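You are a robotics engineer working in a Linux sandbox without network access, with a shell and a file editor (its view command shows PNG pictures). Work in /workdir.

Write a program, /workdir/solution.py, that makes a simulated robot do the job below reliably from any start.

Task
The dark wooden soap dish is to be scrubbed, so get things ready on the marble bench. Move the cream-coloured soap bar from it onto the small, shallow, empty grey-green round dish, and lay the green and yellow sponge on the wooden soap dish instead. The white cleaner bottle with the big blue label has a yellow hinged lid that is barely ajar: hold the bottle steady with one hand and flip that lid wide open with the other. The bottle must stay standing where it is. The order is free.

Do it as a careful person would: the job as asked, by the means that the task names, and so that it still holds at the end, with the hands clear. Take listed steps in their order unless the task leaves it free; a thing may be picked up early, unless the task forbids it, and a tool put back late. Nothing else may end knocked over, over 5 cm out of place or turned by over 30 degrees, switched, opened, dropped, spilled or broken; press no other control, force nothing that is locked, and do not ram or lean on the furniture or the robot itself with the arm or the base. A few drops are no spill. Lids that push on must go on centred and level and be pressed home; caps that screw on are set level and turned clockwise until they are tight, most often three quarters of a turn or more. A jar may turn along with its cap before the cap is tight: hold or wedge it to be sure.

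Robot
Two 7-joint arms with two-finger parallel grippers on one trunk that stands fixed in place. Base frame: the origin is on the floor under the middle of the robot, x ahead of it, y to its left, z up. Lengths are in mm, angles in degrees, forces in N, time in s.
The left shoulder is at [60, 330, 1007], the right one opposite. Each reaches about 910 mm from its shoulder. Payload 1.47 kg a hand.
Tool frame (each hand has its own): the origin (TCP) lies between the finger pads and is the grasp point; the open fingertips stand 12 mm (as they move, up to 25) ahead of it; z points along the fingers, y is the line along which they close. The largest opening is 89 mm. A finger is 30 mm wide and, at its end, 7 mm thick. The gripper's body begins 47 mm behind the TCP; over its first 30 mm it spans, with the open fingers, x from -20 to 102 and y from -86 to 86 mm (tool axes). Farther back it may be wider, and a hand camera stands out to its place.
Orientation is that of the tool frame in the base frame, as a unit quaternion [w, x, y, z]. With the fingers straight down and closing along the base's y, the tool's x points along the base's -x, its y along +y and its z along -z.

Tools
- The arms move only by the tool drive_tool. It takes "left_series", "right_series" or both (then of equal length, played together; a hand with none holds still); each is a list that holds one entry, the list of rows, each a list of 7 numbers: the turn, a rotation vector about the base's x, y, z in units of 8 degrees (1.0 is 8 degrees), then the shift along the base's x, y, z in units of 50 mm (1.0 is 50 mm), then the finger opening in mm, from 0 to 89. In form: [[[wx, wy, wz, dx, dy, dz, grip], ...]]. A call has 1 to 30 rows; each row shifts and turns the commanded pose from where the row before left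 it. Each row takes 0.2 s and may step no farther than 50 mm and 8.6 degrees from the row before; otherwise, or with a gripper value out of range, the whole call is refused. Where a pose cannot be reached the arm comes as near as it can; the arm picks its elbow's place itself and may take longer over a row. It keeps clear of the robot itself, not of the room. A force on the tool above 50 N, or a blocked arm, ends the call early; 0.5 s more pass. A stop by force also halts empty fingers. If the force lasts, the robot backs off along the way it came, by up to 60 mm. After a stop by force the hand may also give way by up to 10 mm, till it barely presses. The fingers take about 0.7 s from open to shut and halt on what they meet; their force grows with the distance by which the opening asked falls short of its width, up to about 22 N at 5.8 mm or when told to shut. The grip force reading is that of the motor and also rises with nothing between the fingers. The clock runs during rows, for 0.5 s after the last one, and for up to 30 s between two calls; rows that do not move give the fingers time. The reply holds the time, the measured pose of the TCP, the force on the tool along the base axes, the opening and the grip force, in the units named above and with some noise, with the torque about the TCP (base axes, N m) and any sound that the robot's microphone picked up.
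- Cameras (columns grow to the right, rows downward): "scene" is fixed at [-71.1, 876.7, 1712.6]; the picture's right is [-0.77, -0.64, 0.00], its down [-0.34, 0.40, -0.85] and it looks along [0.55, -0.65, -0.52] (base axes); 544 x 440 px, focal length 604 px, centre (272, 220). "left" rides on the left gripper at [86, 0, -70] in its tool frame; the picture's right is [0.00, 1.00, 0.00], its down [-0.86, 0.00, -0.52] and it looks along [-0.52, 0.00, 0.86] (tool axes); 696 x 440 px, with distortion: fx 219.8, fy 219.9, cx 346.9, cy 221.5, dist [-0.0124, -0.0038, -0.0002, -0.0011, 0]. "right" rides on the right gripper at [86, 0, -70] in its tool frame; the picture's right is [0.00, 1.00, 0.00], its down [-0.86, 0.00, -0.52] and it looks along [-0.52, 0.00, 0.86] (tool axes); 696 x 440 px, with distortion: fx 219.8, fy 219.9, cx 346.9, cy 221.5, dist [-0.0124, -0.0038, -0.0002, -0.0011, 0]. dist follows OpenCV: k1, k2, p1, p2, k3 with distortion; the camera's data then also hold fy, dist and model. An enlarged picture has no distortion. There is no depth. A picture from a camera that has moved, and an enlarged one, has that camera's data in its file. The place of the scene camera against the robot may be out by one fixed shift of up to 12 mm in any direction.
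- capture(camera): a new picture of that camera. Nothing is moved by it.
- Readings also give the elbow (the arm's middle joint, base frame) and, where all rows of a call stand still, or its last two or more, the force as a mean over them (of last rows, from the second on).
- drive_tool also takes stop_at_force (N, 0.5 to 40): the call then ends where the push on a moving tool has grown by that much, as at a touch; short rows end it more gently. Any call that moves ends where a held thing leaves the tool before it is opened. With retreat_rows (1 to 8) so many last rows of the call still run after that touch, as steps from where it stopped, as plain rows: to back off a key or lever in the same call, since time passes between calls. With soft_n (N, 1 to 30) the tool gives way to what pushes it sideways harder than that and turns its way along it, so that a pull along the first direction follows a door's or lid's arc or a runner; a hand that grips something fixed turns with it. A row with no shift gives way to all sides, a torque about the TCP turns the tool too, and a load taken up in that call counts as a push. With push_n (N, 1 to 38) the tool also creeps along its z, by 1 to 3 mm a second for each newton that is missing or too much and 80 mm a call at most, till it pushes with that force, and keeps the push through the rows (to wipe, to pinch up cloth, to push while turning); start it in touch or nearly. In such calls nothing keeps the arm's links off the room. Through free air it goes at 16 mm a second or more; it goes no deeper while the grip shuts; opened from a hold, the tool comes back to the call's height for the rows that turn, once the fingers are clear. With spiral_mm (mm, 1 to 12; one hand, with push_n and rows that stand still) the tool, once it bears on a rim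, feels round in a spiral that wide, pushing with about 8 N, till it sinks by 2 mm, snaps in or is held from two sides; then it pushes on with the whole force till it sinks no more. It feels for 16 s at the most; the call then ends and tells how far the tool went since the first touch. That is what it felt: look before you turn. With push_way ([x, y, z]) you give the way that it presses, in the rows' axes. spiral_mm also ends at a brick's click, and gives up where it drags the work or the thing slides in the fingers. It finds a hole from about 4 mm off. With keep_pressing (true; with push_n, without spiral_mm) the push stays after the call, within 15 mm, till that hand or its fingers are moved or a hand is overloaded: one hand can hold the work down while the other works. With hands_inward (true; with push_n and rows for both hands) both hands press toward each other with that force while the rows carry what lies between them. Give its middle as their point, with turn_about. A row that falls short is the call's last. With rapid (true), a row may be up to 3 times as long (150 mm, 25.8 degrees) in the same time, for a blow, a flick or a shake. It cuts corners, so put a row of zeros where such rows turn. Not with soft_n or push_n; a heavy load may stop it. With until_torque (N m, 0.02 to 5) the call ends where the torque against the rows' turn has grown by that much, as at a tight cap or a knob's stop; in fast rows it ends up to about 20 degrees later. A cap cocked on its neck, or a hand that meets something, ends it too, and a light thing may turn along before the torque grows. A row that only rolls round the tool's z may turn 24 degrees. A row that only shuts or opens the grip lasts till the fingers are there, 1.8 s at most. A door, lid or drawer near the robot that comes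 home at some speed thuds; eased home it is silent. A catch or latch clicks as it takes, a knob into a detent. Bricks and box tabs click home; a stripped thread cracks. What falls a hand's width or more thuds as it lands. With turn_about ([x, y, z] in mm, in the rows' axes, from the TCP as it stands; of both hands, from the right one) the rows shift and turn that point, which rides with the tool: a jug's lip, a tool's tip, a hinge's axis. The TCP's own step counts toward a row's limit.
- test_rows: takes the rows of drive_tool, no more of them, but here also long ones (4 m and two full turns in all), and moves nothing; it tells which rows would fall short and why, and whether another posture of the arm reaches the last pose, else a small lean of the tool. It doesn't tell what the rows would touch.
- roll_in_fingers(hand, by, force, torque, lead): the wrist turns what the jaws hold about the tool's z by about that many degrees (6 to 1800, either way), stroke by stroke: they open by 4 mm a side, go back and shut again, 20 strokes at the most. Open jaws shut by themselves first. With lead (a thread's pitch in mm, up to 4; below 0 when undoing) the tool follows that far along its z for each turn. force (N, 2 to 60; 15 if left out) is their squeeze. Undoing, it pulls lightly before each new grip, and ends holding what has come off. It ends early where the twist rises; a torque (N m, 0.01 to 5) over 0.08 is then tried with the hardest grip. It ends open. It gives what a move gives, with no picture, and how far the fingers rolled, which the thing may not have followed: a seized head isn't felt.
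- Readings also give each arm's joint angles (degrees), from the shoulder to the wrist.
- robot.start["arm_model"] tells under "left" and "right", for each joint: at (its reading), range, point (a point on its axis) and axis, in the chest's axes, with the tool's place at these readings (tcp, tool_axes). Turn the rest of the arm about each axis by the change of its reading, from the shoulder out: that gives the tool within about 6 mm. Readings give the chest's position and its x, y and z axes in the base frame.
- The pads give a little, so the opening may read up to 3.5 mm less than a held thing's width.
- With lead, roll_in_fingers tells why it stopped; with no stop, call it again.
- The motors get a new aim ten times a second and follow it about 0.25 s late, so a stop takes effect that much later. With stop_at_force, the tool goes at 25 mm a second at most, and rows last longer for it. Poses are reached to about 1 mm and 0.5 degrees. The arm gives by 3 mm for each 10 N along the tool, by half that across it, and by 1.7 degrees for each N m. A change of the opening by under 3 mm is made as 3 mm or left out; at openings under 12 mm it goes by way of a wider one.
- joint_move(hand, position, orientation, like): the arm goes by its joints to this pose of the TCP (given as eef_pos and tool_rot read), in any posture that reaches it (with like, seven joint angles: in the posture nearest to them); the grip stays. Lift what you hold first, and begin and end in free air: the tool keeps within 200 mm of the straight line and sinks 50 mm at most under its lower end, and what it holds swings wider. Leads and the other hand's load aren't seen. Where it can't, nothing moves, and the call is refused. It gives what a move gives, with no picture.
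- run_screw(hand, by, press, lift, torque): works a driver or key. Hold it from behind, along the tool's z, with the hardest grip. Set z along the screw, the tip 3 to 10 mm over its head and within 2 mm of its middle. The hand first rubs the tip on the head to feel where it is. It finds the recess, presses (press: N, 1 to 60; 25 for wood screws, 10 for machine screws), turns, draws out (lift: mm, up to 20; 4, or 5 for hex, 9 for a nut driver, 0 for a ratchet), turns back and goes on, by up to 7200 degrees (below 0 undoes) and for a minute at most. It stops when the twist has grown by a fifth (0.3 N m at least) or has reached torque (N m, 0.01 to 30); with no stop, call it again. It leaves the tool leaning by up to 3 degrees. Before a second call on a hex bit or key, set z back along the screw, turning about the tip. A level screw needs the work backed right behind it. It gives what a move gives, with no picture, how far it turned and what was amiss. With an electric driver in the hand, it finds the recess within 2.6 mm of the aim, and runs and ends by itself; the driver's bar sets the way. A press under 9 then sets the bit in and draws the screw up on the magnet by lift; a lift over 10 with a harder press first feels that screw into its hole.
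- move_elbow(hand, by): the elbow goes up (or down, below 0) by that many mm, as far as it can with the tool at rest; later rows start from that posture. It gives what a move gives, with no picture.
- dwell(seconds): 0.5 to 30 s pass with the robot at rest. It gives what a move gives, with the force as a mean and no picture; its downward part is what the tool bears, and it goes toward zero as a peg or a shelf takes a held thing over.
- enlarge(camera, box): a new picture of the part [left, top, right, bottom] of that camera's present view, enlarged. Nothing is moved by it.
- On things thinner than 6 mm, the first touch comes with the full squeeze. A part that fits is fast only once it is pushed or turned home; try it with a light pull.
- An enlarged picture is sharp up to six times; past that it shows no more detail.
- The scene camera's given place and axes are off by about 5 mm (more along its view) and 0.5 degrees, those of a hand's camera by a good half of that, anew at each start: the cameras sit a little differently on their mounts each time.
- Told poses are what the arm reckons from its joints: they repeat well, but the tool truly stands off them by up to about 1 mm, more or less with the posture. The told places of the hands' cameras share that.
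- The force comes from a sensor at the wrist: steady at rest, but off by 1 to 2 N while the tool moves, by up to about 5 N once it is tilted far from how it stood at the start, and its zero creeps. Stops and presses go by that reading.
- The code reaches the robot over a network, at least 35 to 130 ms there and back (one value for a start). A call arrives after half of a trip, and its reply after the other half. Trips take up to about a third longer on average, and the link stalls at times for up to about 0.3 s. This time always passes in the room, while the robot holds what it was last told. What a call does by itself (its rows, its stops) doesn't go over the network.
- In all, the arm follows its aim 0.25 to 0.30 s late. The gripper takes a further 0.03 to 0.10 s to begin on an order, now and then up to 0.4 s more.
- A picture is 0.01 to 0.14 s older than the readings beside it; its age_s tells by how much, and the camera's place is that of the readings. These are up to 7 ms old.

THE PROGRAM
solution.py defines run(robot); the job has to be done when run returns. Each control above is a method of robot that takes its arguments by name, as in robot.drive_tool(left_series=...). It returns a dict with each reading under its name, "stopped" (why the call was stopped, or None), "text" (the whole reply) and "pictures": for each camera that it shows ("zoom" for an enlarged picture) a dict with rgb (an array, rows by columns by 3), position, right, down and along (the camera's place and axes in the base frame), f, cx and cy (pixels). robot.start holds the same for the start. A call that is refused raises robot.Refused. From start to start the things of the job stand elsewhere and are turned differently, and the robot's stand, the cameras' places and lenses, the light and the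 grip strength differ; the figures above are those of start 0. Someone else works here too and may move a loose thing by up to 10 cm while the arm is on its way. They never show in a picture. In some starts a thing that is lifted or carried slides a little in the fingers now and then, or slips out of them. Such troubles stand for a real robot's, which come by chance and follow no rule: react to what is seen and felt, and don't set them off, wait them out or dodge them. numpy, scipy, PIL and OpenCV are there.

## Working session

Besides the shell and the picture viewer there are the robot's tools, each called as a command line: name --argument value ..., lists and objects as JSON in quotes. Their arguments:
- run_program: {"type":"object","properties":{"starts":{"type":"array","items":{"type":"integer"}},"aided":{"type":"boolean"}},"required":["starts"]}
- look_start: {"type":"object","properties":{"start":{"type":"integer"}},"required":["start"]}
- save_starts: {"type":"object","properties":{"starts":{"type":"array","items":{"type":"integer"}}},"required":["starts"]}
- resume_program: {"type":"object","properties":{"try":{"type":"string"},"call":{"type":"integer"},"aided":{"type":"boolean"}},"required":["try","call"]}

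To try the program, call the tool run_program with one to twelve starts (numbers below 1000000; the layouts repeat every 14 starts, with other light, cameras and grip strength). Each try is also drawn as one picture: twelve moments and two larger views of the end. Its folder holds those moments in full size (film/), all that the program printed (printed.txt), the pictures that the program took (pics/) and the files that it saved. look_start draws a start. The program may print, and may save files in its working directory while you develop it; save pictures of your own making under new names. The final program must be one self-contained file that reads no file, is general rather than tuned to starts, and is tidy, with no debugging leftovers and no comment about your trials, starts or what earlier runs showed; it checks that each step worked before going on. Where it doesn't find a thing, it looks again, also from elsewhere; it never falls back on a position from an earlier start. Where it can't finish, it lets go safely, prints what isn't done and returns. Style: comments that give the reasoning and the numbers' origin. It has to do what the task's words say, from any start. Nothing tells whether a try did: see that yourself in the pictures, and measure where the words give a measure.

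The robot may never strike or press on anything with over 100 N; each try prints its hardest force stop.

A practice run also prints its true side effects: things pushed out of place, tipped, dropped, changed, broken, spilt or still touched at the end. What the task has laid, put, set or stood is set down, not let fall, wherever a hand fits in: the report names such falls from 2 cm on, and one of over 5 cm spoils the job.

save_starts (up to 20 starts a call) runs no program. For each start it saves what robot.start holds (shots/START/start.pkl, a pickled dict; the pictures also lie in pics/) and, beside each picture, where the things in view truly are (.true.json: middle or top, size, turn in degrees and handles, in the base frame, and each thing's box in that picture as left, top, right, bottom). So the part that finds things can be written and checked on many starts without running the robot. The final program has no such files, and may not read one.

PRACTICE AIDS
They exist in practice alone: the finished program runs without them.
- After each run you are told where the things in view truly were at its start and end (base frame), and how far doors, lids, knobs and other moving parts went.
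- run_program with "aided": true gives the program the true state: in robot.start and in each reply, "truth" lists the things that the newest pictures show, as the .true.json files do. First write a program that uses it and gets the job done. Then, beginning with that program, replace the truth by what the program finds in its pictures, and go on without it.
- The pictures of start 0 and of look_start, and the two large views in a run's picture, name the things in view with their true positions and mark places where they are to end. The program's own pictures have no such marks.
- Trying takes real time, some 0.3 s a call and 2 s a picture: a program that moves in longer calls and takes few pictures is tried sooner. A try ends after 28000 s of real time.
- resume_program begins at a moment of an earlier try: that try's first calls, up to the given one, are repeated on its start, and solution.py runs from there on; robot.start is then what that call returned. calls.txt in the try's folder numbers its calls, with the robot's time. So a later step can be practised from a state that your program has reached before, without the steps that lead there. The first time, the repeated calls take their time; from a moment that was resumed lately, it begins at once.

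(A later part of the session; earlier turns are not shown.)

```bash
cd /workdir && cat src/c_plan.py
```

```text
# ---------------------------------------------------------------- planning

def box_gap(balls, frame, centre, size):
    """The least distance from the balls (last axis but one) to a box given in frame."""
    local = (balls[..., :3] - frame[:3, 3]) @ frame[:3, :3] - centre
    outside = np.maximum(np.abs(local) - np.array(size) / 2, 0)
    return (np.sqrt((outside * outside).sum(-1)) - balls[..., 3]).min(-1)


def ball_gap(balls, others):
    a, b = balls[..., :3].astype(np.float32), others[:, :3].astype(np.float32)
    squares = (a * a).sum(-1)[..., None] + (b * b).sum(-1) - 2 * a @ b.T
    return ((np.sqrt(np.maximum(squares, 0)) - others[:, 3].astype(np.float32)).min(-1) - balls[..., 3]).min(-1)


def boxes(thing):
    """Boxes (name, centre, size; in the thing's frame) that hold it."""
    length, width, height = SIZE[thing.name]
    if thing.name != "bottle":
        return [(thing.name, (0, 0, height / 2), (length, width, height))]
    # The bottle narrows to its neck from 150 mm up. A raised lid stands up to 45 mm over
    # the hinge and, wide open, reaches 42 mm behind it.
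    back, top = (25, 230) if thing.lid < 30 else (62, 235 if thing.lid > 130 else 252)
    return [("bottle", (0, 0, 82), (length, width, 164)), ("bottle", (0, 0, 172), (42, 56, 16)),
            ("neck", (0, 0, 192), (40, 40, 26)),
            ("lid", ((25 - back) / 2, 0, (195 + top) / 2), (25 + back, 42, top - 195))]


@dataclass
class Leg:
    """A stretch of a planned motion, for many candidates at once."""
    poses: np.ndarray                # steps x candidates x 4 x 4
    opening: float
    touches: tuple = ()              # what the fingers and the load may come close to
    load: np.ndarray = None          # candidates x balls x 4, in the tool frame


@dataclass
class Room:
    """What an arm has to keep clear of: the bench, the things, the clutter and the other arm."""
    things: dict
    bench: object                    # a Bench, or None until it has been seen
    other_arm: np.ndarray = None     # its balls
    ignored: tuple = ()

    # The gap that must be kept, and the gap from which on nothing more is gained. The tall
    # bottle would topple, so it gets more room than the flat things; the clutter's map
    # overstates heights, so it may be grazed.
    GAPS = {"bottle": (7, 45), "lid": (9, 45), "arm": (20, 70), "clutter": (-15, 35)}
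    FLAT = (3, 22)

    def gaps(self, balls, skip=()):
        if "bench" not in skip:
            yield "bench", (balls[..., 2] - balls[..., 3]).min(-1) - BENCH_Z
        for thing in self.things.values():
            for name, centre, size in boxes(thing):
                if name not in skip + self.ignored:
                    yield name, box_gap(balls, thing.pose, centre, size)
        if self.bench is not None:
            yield "clutter", self.bench.gap(balls)
        else:                        # unseen, anything may stand on it up to 300 mm high
            yield "clutter", box_gap(balls, np.eye(4), (1000, 0, BENCH_Z), (1040, 3000, 600))
        if self.other_arm is not None:
            yield "arm", ball_gap(balls, self.other_arm)

    def near_by(self, thing):
        """What the fingers that hold the thing cannot help coming close to."""
        return (thing.name, "bench", *(name for name in SEAT if name in self.things
                                       and self.things[name].distance(thing) < ON_TOP))

    def crowding(self, arm, q, opening, touches=(), load=None):
        """Per obstacle, how much too near the arm comes: 0 with room to spare, 1 at the limit."""
        body, fingers = arm.balls(q, opening)
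        if load is not None:
            tool = arm.chain(q)[0]
            fingers = np.concatenate(
                [fingers, np.concatenate([carried(tool, load[..., :3]), load[..., 3:]], -1)], -2)
        out = {}
        for name, gap in [*self.gaps(body), *self.gaps(fingers, touches)]:
            least, ample = self.GAPS.get(name, self.FLAT)
            out[name] = np.maximum(out.get(name, 0), (ample - gap) / (ample - least))
        return out

    def rate(self, arm, index, q, legs):
        """Follow candidates (index) through the legs from postures q.

        Returns the rows of q that get through, their costs and their last postures.
        """
        rows, cost, worst = np.arange(len(q)), np.zeros(len(q)), {}
        for leg in legs:
            for goals in leg.poses:
                if not len(rows):
                    return rows, cost[rows], q
                before = q
                q, good = arm.solve(goals[index[rows]], q, 4)
                step = np.abs(q - before).max(1)
                good &= arm.allowed(q) & (step < 45)       # a larger step is a wrist flipping over
                # A stretched elbow and a straight wrist both make the arm's answer uncertain.
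                near = {"stretch": (60 - q[:, 3]) / 25, "straight": (22 - np.abs(q[:, 5])) / 22}
                near.update(self.crowding(arm, q, leg.opening, leg.touches,
                                          None if leg.load is None else leg.load[index[rows]]))
                for name, value in near.items():
                    seen = worst.setdefault(name, np.zeros(len(cost)))
                    seen[rows] = np.maximum(seen[rows], value)
                    good &= value <= 1
                cost[rows] += step / 400
                rows, q = rows[good], q[good]
        for name, seen in worst.items():
            cost += (3 if name in self.GAPS else 1) * seen ** 2
        return rows, cost[rows], q


@dataclass
class Plan:
    hand: str
    cost: float
    posture: np.ndarray              # the joint angles in which to begin
    grasp: np.ndarray = None         # the tool's pose in the thing's frame
    way: np.ndarray = None           # the tool poses through which a load is carried
    goal: Thing = None


STAND_OFF = 110.0                    # a hand looks at its work from this far back along the fingers
ON_TOP = 35.0                        # a load whose middle is this near to a dish's lies on it


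def grasps(name):
    """Grasps across the width, leaning along the length for more reach, and their costs.

    The fingers' lowest corner stays 9 mm over the underside, and so 4 mm over the tray's rim,
    or, less gladly, high enough to clear the dish. A camera under a leaning hand sees poorly.
    """
    azimuth, lean, roll, clear = combinations((0, 180), np.arange(0, 51, 10), (0, 180), (9, 24))
    sunk = fingertip(SQUEEZE[name] if name == "sponge" else SIZE[name][1])
    height = clear + sunk * np.cos(np.radians(lean)) + 15.5 * np.sin(np.radians(lean))
    cost = lean / 100 + (roll == 180) * (lean / 40) ** 2 + 6 * (clear > 9)
    return pose(vector(0, 0, height), aim(azimuth, 90 - lean, roll)), cost


def carry_ways(bench, thing, goal, count):
    """Random ways for the thing to the goal: lifted, over two points, and above the goal.

    What slips from a low hand lands softly where it was, so height costs, and so does
    coming near the bench's edge. Returns poses (4 x count), the goal's yaws and the costs.
    """
    if np.isnan(goal.yaw):
        turn = RANDOM.uniform(-180, 180, count)
    else:
        turn = wrap(goal.yaw - thing.yaw, 180) + 180 * RANDOM.choice([-1, 0, 0, 1], count)
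    low = max(thing.z + 25, goal.z + 25, BENCH_Z + 30)
    height = low + RANDOM.choice([0, 0, 0, 0, 25, 90, 230], count)
    start, end = np.array([thing.x, thing.y]), np.array([goal.x, goal.y])
    spread = RANDOM.choice([0, 0.1, 0.25], count)[:, None] * (thing.distance(goal) + 100)
    detour = RANDOM.normal(size=(count, 2)) * spread
    poses, least_x = [], min(thing.x, goal.x)
    for share, z in ((0, low), (1 / 3, height), (2 / 3, height), (1, low)):
        xy, yaw = np.tile(start + share * (end - start), (count, 1)), thing.yaw + share * turn
        if 0 < share < 1:
            xy += detour + RANDOM.normal(size=(count, 2)) * spread / 2
            yaw += RANDOM.normal(size=count) * spread[:, 0] / 5
        least_x = np.minimum(least_x, xy[:, 0])
        poses.append(pose(vector(xy[:, 0], xy[:, 1], z), about("z", yaw)))
    poses = np.array(poses)
    length = np.linalg.norm(np.diff(poses[..., :3, 3], axis=0), axis=-1).sum(0)
    cost = length / 500 + (height - low) / 40 + (np.maximum(0, bench.front + 45 - least_x) / 20) ** 2
    return poses, thing.yaw + turn, cost


def plan_move(room, arm, hand, thing, goal, count):
    """Choose grasp, posture and way together, since the grasp decides how far the arm reaches."""
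    grasp, grasp_cost = grasps(thing.name)
    at = thing.pose @ grasp
    index, first = arm.postures(backed(at, STAND_OFF))
    room = replace(room, things={**room.things, thing.name: thing})
    legs = [Leg(between(backed(at, STAND_OFF), at, 3), OPEN, room.near_by(thing))]
    rows, cost, q = room.rate(arm, index, first, legs)
    if not len(rows):
        return None
    # Draw the ways' grasps, the cheaper ones more often.
    cost = cost + grasp_cost[index[rows]]
    odds = 1 / (3 + cost - cost.min()) ** 2
    pick = RANDOM.choice(len(rows), count, p=odds / odds.sum())
    grasp, first = grasp[index[rows[pick]]], first[rows[pick]]
    way, yaw, way_cost = carry_ways(room.bench, thing, goal, count)
    way, down = way @ grasp, pose([goal.x, goal.y, goal.z], about("z", yaw)) @ grasp
    load, held = placed(np.linalg.inv(grasp), load_balls(thing.name)), SQUEEZE[thing.name]
    steps = int(np.clip(thing.distance(goal) / 130 + 2, 3, 6))
    legs = [Leg(way[:1], held, room.near_by(thing), load),
            *(Leg(between(a, b, steps), held, (), load) for a, b in zip(way, way[1:])),
            Leg(down[None], held, room.near_by(goal), load),
            Leg(between(down, backed(down, 80), 2), OPEN, room.near_by(goal))]
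    rows, rated, _ = replace(room, ignored=(thing.name,)).rate(arm, np.arange(count), q[pick], legs)
    if not len(rows):
        return None
    total = rated + way_cost[rows] + cost[pick[rows]]
    best = rows[total.argmin()]
    return Plan(hand, total.min(), first[best], grasp[best], way[:, best], replace(goal, yaw=yaw[best]))


def resting_places(room, thing, goal):
    """Bare spots where the thing could change hands, those with the least detour first."""
    x = room.bench.front + RANDOM.uniform(55, 270, 400)
    y = RANDOM.uniform(min(thing.y, goal.y) - 100, max(thing.y, goal.y) + 60, 400)
    yaw = RANDOM.uniform(-90, 90, 400)
    balls = placed(pose(vector(x, y, BENCH_Z), about("z", yaw)), load_balls(thing.name))
    gap = np.min([gap for _, gap in room.gaps(balls, (thing.name, "bench"))], 0)
    detour = np.hypot(x - thing.x, y - thing.y) + np.hypot(x - goal.x, y - goal.y)
    # Both arms reach best near the middle.
    order = np.argsort(detour + 0.5 * np.abs(y) + RANDOM.uniform(0, 150, 400))
    return [Thing(thing.name, x[i], y[i], BENCH_Z, yaw[i]) for i in order if gap[i] > 25]


def plan_delivery(rooms, arms, thing, goal):
    """The next move toward the goal: straight there, or to a spot where a hand can take it on."""
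    def best_move(start, end, count):
        plans = [plan_move(rooms[hand], arms[hand], hand, start, end, count) for hand in HANDS]
        return min(filter(None, plans), key=lambda plan: plan.cost, default=None)

    best = best_move(thing, goal, 3000)
    least = best.cost if best else np.inf
    relay = 1.5                      # the cost of setting down and picking up once more
    for spot in resting_places(replace(rooms["left"], other_arm=None), thing, goal)[:40]:
        if least < 4.5:              # roomy enough to search no further
            break
        second = best_move(spot, goal, 500)
        if second and second.cost + relay < least:
            first = best_move(thing, spot, 500)
            if first and first.cost + relay + second.cost < least:
                best, least = first, first.cost + relay + second.cost
    return best


HOLD_STAND_OFF = 115.0


def holds():
    """Grasps on the bottle's straight part, across its thickness or, less gladly, its width."""
    azimuth, pitch, roll, height = combinations((0, 90, 180, 270), (0, 15, 30), (0, 180), (90, 125))
    wide = azimuth % 180 == 0
    # Across the thickness the TCP stops short of the middle, to keep the palm off the bottle.
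    short = np.where(wide, 0, 12) + pitch / 2
    tool = pose(vector(0, 0, height), aim(azimuth, pitch, roll))
    return pose(about("z", azimuth) @ vector(-short, 0, 0)[..., None] @ [1]) @ tool, 2.5 * wide + pitch / 60


def hinge(bottle):
    """The hinge's frame: x toward the shut lid's tab, y along the hinge, z up."""
    return bottle.pose @ pose([-CAP_RADIUS, 0, HINGE_HEIGHT])


def flips():
    """Ways to use one finger of the open hand as a spatula under the lid.

    Its pad faces up and 30 degrees toward the hinge, and an edge of it, the nose, goes into
    the gap: the tip when the hand comes from the front, a long edge when it comes from the
    side. Coming from the front the finger has to slope down, to pass over the cap later.
    Returns the tool poses with the nose at the hinge, and their costs.
    """
    side, extra, finger = combinations(np.arange(-120, 121, 15), (-12, 0, 10), (-1, 1))
    pitch = np.maximum(0, 32 * np.cos(np.radians(side)) + extra)
    z = aim(180 + side, pitch)[..., 2]
    normal = np.array([-0.5, 0, 0.866])
    normal = normal - z * (z @ normal)[:, None]
    y = -finger[:, None] * normal / np.linalg.norm(normal, axis=1, keepdims=True)
    rotation = np.stack([np.cross(y, z), y, z], -1)
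    inward = -rotation[:, 0, [0, 2]] / np.linalg.norm(rotation[:, 0, [0, 2]], axis=1, keepdims=True)
    nose = vector(15.5 * np.clip(inward[:, 0] / 0.7, -1, 1), finger * OPEN / 2,
                  fingertip(OPEN) - 8 * np.clip(1 - inward[:, 1] / 0.7, 0, 1))
    return pose(rotation=rotation) @ pose(-nose), np.maximum(0, np.abs(side) - 60) / 40 + np.abs(extra) / 30


def nose_at(bottle, flip, radius, angle):
    """The tool poses that put the nose at this radius and angle about the hinge."""
    angle = np.radians(angle)
    return hinge(bottle) @ pose(vector(radius * np.cos(angle), 0, radius * np.sin(angle))) @ flip


def flip_ready(bottle, flip):
    """Where the flipping hand waits and looks: in front of the gap and well back from it."""
    return backed(nose_at(bottle, flip, 58, 9), 60)


def rate_flips(room, arm, bottle, flip, index, q):
    sweep = np.array([nose_at(bottle, flip, r, a) for r, a in ((58, 9), (34, 16), (31, 60), (31, 100), (31, 145))])
    away = raised(sweep[-1], 45)
    legs = [Leg(np.array([*sweep, away, backed(away, 70)]), OPEN, ("neck",))]
    return replace(room, ignored=("lid",)).rate(arm, index, q, legs)


def plan_flip(room, arms, bottle):
    """The best pair of a hold for one hand and a flip for the other, or None."""
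    (hold, hold_cost), (flip, flip_cost) = holds(), flips()
    alone, best = replace(room, other_arm=None), None
    for holder in HANDS:
        flipper, at = OTHER[holder], bottle.pose @ hold
        index, first = arms[holder].postures(backed(at, HOLD_STAND_OFF))
        legs = [Leg(between(backed(at, HOLD_STAND_OFF), at, 3), OPEN, ("bottle",))]
        rows, rated, held = alone.rate(arms[holder], index, first, legs)
        rated = rated + hold_cost[index[rows]]
        which, ready = arms[flipper].postures(flip_ready(bottle, flip))
        usable = rate_flips(alone, arms[flipper], bottle, flip, which, ready)[0]
        which, ready = which[usable], ready[usable]
        for k in np.argsort(rated)[:12]:
            both = replace(room, other_arm=np.concatenate(arms[holder].balls(held[k], 60)))
            ok, cost, _ = rate_flips(both, arms[flipper], bottle, flip, which, ready)
            cost = cost + flip_cost[which[ok]] + rated[k]
            if len(ok) and (best is None or cost.min() < best[0].cost):
                row = ok[cost.argmin()]
                best = (Plan(holder, cost.min(), first[rows[k]], hold[index[rows[k]]]),
                        Plan(flipper, cost.min(), ready[row], flip[which[row]]))
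    return best


def plan_transit(room, arm, start, end, opening, attempt):
    """A clear way in joint space, straight or over one random posture; None if there is none."""
    spread = RANDOM.uniform(0.1, 1, (300, 1)) * [25, 30, 20, 25, 40, 40, 40]
    via = (start + end) / 2 + RANDOM.normal(size=(300, 7)) * spread
    via[:, 1] = np.maximum(via[:, 1] - RANDOM.uniform(0, 30, 300), -50)   # leaning back lifts the hand
    via[0] = (start + end) / 2
    via = np.clip(via, np.minimum(arm.low, start), np.maximum(arm.high, start))
    share = np.linspace(0, 1, 11)[1:, None, None]
    q = np.concatenate([start + share * (via - start), via + share * (end - via)])
    ends = room.crowding(arm, np.array([start, end]), opening)
    cost = (np.abs(via - start).max(1) + np.abs(end - via).max(1)) / 200
    cost[0] -= 0.15 if attempt == 0 else -9
    for name, value in room.crowding(arm, q, opening).items():
        value = value.max(0).clip(0)
        given = max(ends[name].max(), 0)
        cost += np.where(value > max(0.8, given + 0.02), np.inf, 3 * np.maximum(value, given) ** 2)
    if not np.isfinite(cost.min()):
        return None
    return [start, end] if cost.argmin() == 0 else [start, via[cost.argmin()], end]
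```

```bash
cd /workdir && cat src/d_see.py
```

```text
# ---------------------------------------------------------------- seeing

# A hand's camera on its tool, from the robot's description.
MOUNT = pose([86, 0, -70], np.array([[0, 1, 0], [-0.856, 0, -0.517], [-0.517, 0, 0.856]]).T)


def circle(count):
    angle = np.arange(count) * 2 * np.pi / count
    return np.stack([np.cos(angle), np.sin(angle)], -1)


def mean_seen(values, axis):
    """The mean over what is in sight (not NaN); 0 where nothing is."""
    return np.nansum(values, axis) / np.maximum(np.isfinite(values).sum(axis), 1)


def climb(score, best, step, levels):
    """Pattern search: the best of a grid of five values a parameter, then of one half as wide."""
    grid = np.array(combinations(*len(step) * [(0, -1, 1, -2, 2)])).T * step
    for level in range(levels):
        trials = best + grid / 2 ** level
        best = trials[score(trials, step[0] / 2 ** level).argmax()]
    return best


class View:
    """A picture of a hand's camera, which truly stands off its told place by shift (its own axes).

    Colours are kept as logarithms, so that their differences are the same under any exposure
    and colour cast, and as three tints: brightness, green over red and green over blue.
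    """

    def __init__(self, picture, shift):
        rgb, self.f = picture["rgb"], picture["f"]
        self.centre = np.array([picture["cx"], picture["cy"]]) - 0.5
        if picture.get("dist") is not None:
            lens = np.array([[self.f, 0, self.centre[0]], [0, picture["fy"], self.centre[1]], [0, 0, 1]])
            rgb = cv2.undistort(rgb, lens, np.array(picture["dist"]))
        self.axes = np.array([picture[axis] for axis in ("right", "down", "along")])
        self.origin = picture["position"] + shift @ self.axes
        colour = np.log(cv2.GaussianBlur(rgb.astype(np.float32), (0, 0), 0.8) + 8)
        self.tints = colour @ np.float32([[1 / 3, 1 / 3, 1 / 3], [-1, 1, 0], [0, 1, -1]]).T

    def depth(self, points):
        return (points - self.origin) @ self.axes[2]

    def project(self, points):
        local = (points - self.origin) @ self.axes.T
        return self.centre + self.f * local[..., :2] / np.maximum(local[..., 2:], 1)

    def sample(self, image, points):
        """The image's values at points (two or more axes of them); NaN outside the picture."""
        pixels = self.project(points).astype(np.float32).reshape(-1, points.shape[-2], 2)
        values = cv2.remap(image, pixels, None, cv2.INTER_LINEAR, borderValue=(np.nan,) * 3)
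        return values.reshape(points.shape[:-1] + image.shape[2:])

    def rise(self, image, edges, outward, band):
        """How much higher the image is just inside the edges than just outside them."""
        band = max(band, 1.2 * self.depth(edges.reshape(-1, 3)[0]) / self.f)
        return self.sample(image, edges - band * outward) - self.sample(image, edges + band * outward)

    def without(self, things=(), balls=()):
        """This view with the pixels that the things and balls take up blanked out (NaN)."""
        corners = np.array(combinations(*3 * [(-0.5, 0.5)])).T
        shapes = [carried(thing.pose, centre + corners * np.add(size, 6))
                  for thing in things for _, centre, size in boxes(thing)]
        for ball in balls:
            ray = ball[:3] - self.origin
            side = np.cross(ray, self.axes[2] + 0.01)
            across = np.array([side, np.cross(ray, side)])
            across /= np.linalg.norm(across, axis=1, keepdims=True)
            shapes.append(ball[:3] + 1.1 * ball[3] * circle(12) @ across)
        view = copy(self)
        view.tints = self.tints.copy()
        for points in shapes:
            pixels = self.project(points[self.depth(points) > 10]).astype(np.int32)
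            if len(pixels):
                cv2.fillConvexPoly(view.tints, cv2.convexHull(pixels), (np.nan,) * 3)
        return view


def camera_shift(view, opening):
    """How far a hand's camera is off its told place, from its fingers before the light marble.

    Also returns the share of the fingers' outline that stood out.
    """
    tool = pose(view.origin, view.axes.T) @ np.linalg.inv(MOUNT)
    tip, pad, along = fingertip(opening), opening / 2, np.linspace(0, 1, 12)[:, None]
    edges, outward = [], []
    for side in (-1, 1):
        # The plate's edges that make its outline: ends, and the outward direction.
        for start, end, out in (((15.5, pad + 6.5, tip - 2), (15.5, pad + 6.5, tip - 10), (0, 1, 0)),
                                ((15.5, pad + 2, tip), (15.5, pad + 5.5, tip), (0.8, 0, 0.6)),
                                ((11, pad, tip), (-11, pad, tip), (0, -1, 0)),
                                ((-15.5, pad, tip - 5), (-15.5, pad, tip - 26), (0, -1, 0))):
            edges.append((start + along * np.subtract(end, start)) * [1, side, 1])
            outward.append(np.tile(np.multiply(out, [1, side, 1]), (12, 1)))
    edges, outward = carried(tool, np.concatenate(edges)), np.concatenate(outward) @ tool[:3, :3].T
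    darkness = -view.tints[..., 0]

    def score(shifts, band):
        rise = view.rise(darkness, edges - (shifts @ view.axes)[:, None], outward, band)
        return np.nan_to_num(np.tanh(1.5 * np.maximum(rise, 0))).mean(1)

    shift = climb(score, np.zeros(3), [2.5, 2.5, 2.5], 5)
    # The plates' rounded edges bias this by a constant, measured on things at known places.
    return shift + [0, 0.5, -2.4], score(shift[None], 1)[0]


class Bench:
    """The bench top as a grid: its front edge, its views against the marble, and its clutter."""
    CELL = 4.0
    LEVELS = np.arange(4, 240, 8)    # heights at which clutter is looked for

    def __init__(self, views):
        # The front edge is where the dark floor gives way to the light marble.
        x, y = np.arange(400.0, 700, 2), np.arange(-300.0, 301, 10)
        bright = np.hstack([view.sample(view.tints, vector(x[:, None], y, BENCH_Z))[..., 0] for view in views])
        self.front = x[ndimage.gaussian_filter1d(np.nanmedian(bright, 1), 4, order=1).argmax()]
        self.x, self.y = np.meshgrid(self.front + np.arange(12, 520, self.CELL),
                                     np.arange(-640, 640, self.CELL), indexing="ij")
        self.views = [self.against_marble(view) for view in views]
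        self.distances = None

    def against_marble(self, view):
        """Light and lens shade the marble smoothly: fit a quadric to it, shunning what lies on it."""
        def terms(pixels):
            u, v = np.moveaxis((pixels - view.centre) / view.f, -1, 0)
            return np.stack([np.ones_like(u), u, v, u * u, u * v, v * v], -1)

        points = vector(self.x, self.y, BENCH_Z)[:106:2, ::2]    # the back is too crowded
        tints = view.sample(view.tints, points)
        seen = np.isfinite(tints[..., 0])
        basis, tints = terms(view.project(points[seen])), tints[seen]
        marble = np.median(tints, 0)
        for spread in (0.3, 0.2, 0.1, 0.1, 0.07, 0.07):
            weight = 1 / (1 + (((tints - marble) * [1, 3, 3] / spread) ** 2).sum(1, keepdims=True))
            fit = np.linalg.lstsq(weight * basis, weight * tints, rcond=None)[0]
            marble = basis @ fit
        view = copy(view)
        pixels = np.moveaxis(np.indices(view.tints.shape[:2])[::-1], 0, -1)
        view.tints = (view.tints - terms(pixels) @ fit).astype(np.float32)
        return view

    def patches(self, images, z, size):
        """The three patches at height z where the images (one a view) are highest: x, y and mean."""
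        layers = [view.sample(image, vector(self.x, self.y, z)) for view, image in zip(self.views, images)]
        mean = ndimage.uniform_filter(mean_seen(layers, 0), int(size / self.CELL) | 1)
        for _ in range(3):
            best = np.unravel_index(mean.argmax(), mean.shape)
            yield self.x[best], self.y[best], mean[best]
            mean[np.hypot(self.x - self.x[best], self.y - self.y[best]) < 60] = 0

    def map_clutter(self, things):
        """Clutter may stand wherever no camera sees marble, from the bench top up."""
        points = vector(self.x, self.y, BENCH_Z + self.LEVELS[:, None, None])[:, ::2, ::2]
        votes = []
        for view in self.views:
            bright, green_red, green_blue = np.moveaxis(view.without(things).tints, -1, 0)
            # The limits let the marble's veins and most shadows pass.
            foreign = np.maximum(bright / 0.15, -bright / 0.45) ** 2 + (green_red / 0.09) ** 2 + (green_blue / 0.12) ** 2
            foreign = cv2.morphologyEx(np.float32(foreign > 1), cv2.MORPH_CLOSE, np.ones((7, 7)))
            votes.append(view.sample(np.where(np.isnan(bright), bright, foreign), points))
        # One camera alone cannot tell a height, and may be seeing a shadow: count that as low.
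        taken = np.where(self.LEVELS[:, None, None] < 16, mean_seen(votes, 0), np.mean(votes, 0)) > 0.7
        self.distances = ndimage.distance_transform_edt(~np.logical_and.accumulate(taken), 8)

    def gap(self, balls):
        """The least distance from the balls to the clutter, whose map has cells of 8 mm."""
        cells = (balls[..., [2, 0, 1]] - [BENCH_Z + self.LEVELS[0], self.x[0, 0], self.y[0, 0]]) / 8
        inside = np.clip(cells, 0, np.subtract(self.distances.shape, 1))
        distance = self.distances[tuple(np.moveaxis(np.round(inside).astype(int), -1, 0))]
        return (np.hypot(distance, 8 * np.linalg.norm(cells - inside, axis=-1)) - balls[..., 3]).min(-1)


@dataclass
class Look:
    """How a flat thing looks, as measured in pictures."""
    tints: tuple                     # of its top, against the marble's
    spread: tuple                    # by how much they may differ
    mix: tuple                       # the mix of tints in which its outline is a step of about 1
    corner: float                    # the radius of its corners
    shows: tuple                     # from and to which height it has this colour and outline


LOOKS = {
    "soap": Look((0.26, 0, 0.04), (0.12, 0.08, 0.07), (5, 0, 3), 4, (3, 32)),
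    "sponge": Look((-0.85, 0.5, 0.3), (0.4, 0.15, 0.15), (0, 4, 0), 8, (25, 32)),
    "tray": Look((-0.9, -0.07, -0.02), (0.3, 0.08, 0.08), (-2, 0, 0), 5, (1, 9)),
    "dish": Look((-0.23, 0.12, -0.02), (0.25, 0.05, 0.06), (0, 14, 0), 43.4, (8, 20)),
}


def outline(name):
    """Points round a flat thing and the outward directions at them."""
    half, corner = np.array(SIZE[name][:2]) / 2, LOOKS[name].corner
    ring = circle(96)
    ring = ring / np.abs(ring).max(1, keepdims=True) * half
    core = np.clip(ring, corner - half, half - corner)
    outward = (ring - core) / np.linalg.norm(ring - core, axis=1, keepdims=True)
    return vector(*(core + corner * outward).T, 0), vector(*outward.T, 0)


def outline_support(views, thing, trials, band):
    """Per trial (x, y, yaw) and stretch of the outline, how clear an edge lies there: up to 1.

    Half of it is for a step toward the thing's colour, half for a sharp step of any kind,
    which is what remains in a shadow. A mean along each stretch cancels the marble's veins.
    """
    look = LOOKS[thing.name]
    frames = pose(vector(trials[:, 0], trials[:, 1], thing.z), about("z", trials[:, 2]))
    points, outward = outline(thing.name)
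    points, outward = carried(frames, points), outward @ np.swapaxes(frames[:, :3, :3], 1, 2)
    out = []
    for view in views:
        # A side that faces the camera ends at its lower edge, the others at the upper one.
        facing = ((view.origin - points) * outward).sum(-1) > 0
        rise = view.rise(view.tints, points + vector(0, 0, np.where(facing, *look.shows)), outward, band)
        rise = rise.reshape(len(trials), -1, 4, 3).mean(2)
        step = np.tanh(np.maximum(rise @ look.mix, -0.3))
        out.append((step + np.tanh(((rise * [10, 15, 15]) ** 2).sum(-1))) / 2)
    return np.concatenate(out, 1)


def fit_flat(views, guess, reach):
    """The best outline within reach of the guess, its mean support, and how much of it is in sight."""
    def score(trials, band):
        # A hidden stretch counts as a fair one, or fits would shun whatever hides the thing.
        return np.nan_to_num(outline_support(views, guess, trials, band), nan=0.3).mean(1)

    turns = guess.name != "dish"
    shifts, yaws = np.arange(-reach, reach + 1, 6), np.arange(-90, 90, 10) if turns else [0]
    trials = [guess.x, guess.y, guess.yaw] + np.array(combinations(shifts, shifts, yaws)).T
    fits = np.array([climb(score, trial, [2, 2, 3 * turns], 3) for trial in trials[np.argsort(-score(trials, 4))[:6]]])
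    x, y, yaw = best = fits[score(fits, 1).argmax()]
    support = outline_support(views, guess, best[None], 1.5)[0]
    return replace(guess, x=x, y=y, yaw=yaw), mean_seen(support, 0), np.isfinite(support).mean() * len(views)


def find_flat(bench, name, heights, hiding):
    """The thing, lying at one of the heights, anywhere on the bench; None if it is not in sight."""
    look, views = LOOKS[name], [view.without(hiding) for view in bench.views]
    alike = [np.exp(-0.5 * (((view.tints - look.tints) / look.spread) ** 2).sum(-1), dtype=np.float32) for view in views]
    # The things score 0.7 or more, and their look-alikes on the bench 0.5 or less.
    best, least = None, 0.6
    for x, y, colour in bench.patches(alike, np.mean(heights) + SIZE[name][2], 44):
        for z in heights if colour > 0.15 else ():
            thing, support, sight = fit_flat(views, Thing(name, x, y, z, 0.0), 18)
            score = support - 0.3 * (1 - colour) - 0.5 * max(0.9 - sight, 0)
            DEBUG("   cand", thing, round(support, 2), round(colour, 2), round(sight, 2), round(score, 2))
            if score > least:
                best, least = thing, score
    return best


def yellowness(view):
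    """1 where the picture has the cap's yellow, 0 elsewhere, NaN where it is blanked out."""
    bright, green_red, green_blue = np.moveaxis(view.tints, -1, 0)
    yellow = (green_blue > 0.65) & (green_red > -0.75) & (green_red < 0)
    if yellow.any():
        # Glare leaves the lid as pale as wood, but with more red in it than the cap has elsewhere.
        red = bright + (green_blue - 2 * green_red) / 3
        red -= np.median(red[yellow])
        yellow |= (green_blue > 0.22) & (green_red < -0.05) & (red > np.maximum(0.45 - 1.1 * green_blue, -0.02))
        yellow |= ndimage.binary_fill_holes(yellow) & (red > 0)
    return np.where(np.isnan(bright), bright, yellow)


def cap_parts(bottle):
    """Corner points of the cap's collar, of the lid and of the lid's tab, as fitted to pictures."""
    def disc(x, radius, low, high):
        return np.concatenate([vector(*(circle(20) * radius + [x, 0]).T, z) for z in (low, high)])

    lid = hinge(bottle) @ pose(rotation=about("y", -bottle.lid))
    return (carried(bottle.pose, disc(0, 19, 191, 204.5)), carried(lid, disc(CAP_RADIUS, 18.5, -2, 7.5)),
            carried(lid, np.array(combinations((38, 42.5), (-6, 6), (1, 4))).T))


def label_support(view, bottle, yaws):
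    """For each yaw, how well the rims of the blue labels lie on steps from blue to white."""
    def on_body(face, y, z):         # the body's section is a superellipse
        return vector(face * 23 * (1 - np.abs(y / 40) ** 2.8) ** (1 / 2.8), y, z)

    edges, outward, normals, share = [], [], [], np.linspace(0.04, 0.96, 24)
    for face, half, low, high in ((1, 37.5, 21, 134), (-1, 34, 26, 117)):
        across, up = half * (2 * share - 1), low + (high - low) * share
        for y, z, dy, dz in ((half, up, 1, 0), (-half, up, -1, 0), (across, high, 0, 1), (across, low, 0, -1)):
            edges.append(on_body(face, y, z))
            outward.append(on_body(face, y + dy, z + dz) - edges[-1])
            normals.append(np.abs(edges[-1]) ** 1.8 * np.sign(edges[-1]) / [23 ** 2.8, 40 ** 2.8, np.inf])
    turns = about("z", yaws)
    outward, normals = ((v / np.linalg.norm(v, axis=1)[:, None]) @ np.swapaxes(turns, 1, 2)
                        for v in (np.concatenate(outward), np.concatenate(normals)))
    edges = carried(pose([bottle.x, bottle.y, bottle.z], turns), np.concatenate(edges))
    rise = sum(view.rise(view.tints @ np.float32([0, 1, -1]), edges, outward, band) for band in (1.5, 3))
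    facing = ((view.origin - edges) * normals).sum(-1) / np.linalg.norm(view.origin - edges, axis=-1)
    return np.nansum(np.tanh(1.5 * rise) * np.clip(facing / 0.2, 0, 1), 1)


class CapFit:
    """Fits the silhouette of the bottle's cap and lid to the yellow in the views."""

    def __init__(self, views, guess):
        self.windows = []
        top = np.array([guess.x, guess.y, BENCH_Z + HINGE_HEIGHT])
        for view in views:
            # A window of 170 px at 1 mm each; 1 for yellow, -1 for anything else, 0 for unknown.
            scale = view.depth(top) / view.f
            corner = view.project(top) * scale - 85
            image = np.nan_to_num(2 * yellowness(view) - 1)
            image = cv2.warpAffine(image, np.c_[np.eye(2) * scale, -corner], (170, 170))
            self.windows.append((view, scale, corner, image))

    def silhouettes(self, bottle):
        parts = cap_parts(bottle)
        for view, scale, corner, image in self.windows:
            mask = np.zeros(image.shape, np.uint8)
            for points in parts:
                pixels = np.round((view.project(points) * scale - corner) * 16).astype(np.int32)
                cv2.fillConvexPoly(mask, cv2.convexHull(pixels), 1, shift=4)
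            yield mask > 0, image

    def score(self, bottle):
        return sum(image[mask].sum() for mask, image in self.silhouettes(bottle))

    def refine(self, bottle, sizes, **steps):
        """Change x, y or one of the fields in steps at a time, for as long as the fit gains by it."""
        best = self.score(bottle)
        for size in sizes:
            before = None
            while best != before:
                before = best
                for field, step in {"x": 1, "y": 1, **steps}.items():
                    for sign in (-1, 1):
                        trial = replace(bottle, **{field: getattr(bottle, field) + sign * size * step})
                        if 0 <= trial.lid <= LID_STOP + 5 and (score := self.score(trial)) > best:
                            bottle, best = trial, score
        return bottle

    def overlap(self, bottle):
        """Intersection over union of the silhouette and the yellow next to it."""
        both = either = 0
        for mask, image in self.silhouettes(bottle):
            nearby = ndimage.binary_dilation(mask, iterations=15)
            both += (mask & (image > 0)).sum()
            either += (mask & (image < 0)).sum() + (nearby & (image > 0)).sum()
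        return both / max(either, 300)   # a sliver of under 300 mm2 proves little


def fit_bottle(views, guess):
    """The bottle whose cap is near the guess, at any yaw and lid angle; None if no cap fits there."""
    cap, fits = CapFit(views, guess), []
    for lid in (20.0, 85.0, LID_STOP):
        starts = [cap.refine(replace(guess, yaw=yaw, lid=lid), (8, 4, 2)) for yaw in np.arange(0.0, 360, 30)]
        fits += [cap.refine(start, (2, 1, 0.4), yaw=4, lid=3) for start in sorted(starts, key=cap.score)[-3:]]
    bottle = max(fits, key=cap.score)
    if bottle.lid < 60:
        # A lid that is nearly shut looks much the same from all sides; the labels tell the yaw
        # better. Each view is centred on the cap by itself, which cancels its camera's error.
        yaws = bottle.yaw + np.arange(-40.0, 41)
        support = sum(label_support(view, CapFit([view], bottle).refine(bottle, (1, 0.4)), yaws) for view in views)
        bottle = cap.refine(replace(bottle, yaw=yaws[ndimage.gaussian_filter1d(support, 2).argmax()]), (1, 0.4), lid=3)
    DEBUG("   bottle", bottle, round(cap.overlap(bottle), 2))
    return bottle if cap.overlap(bottle) > 0.6 else None
```

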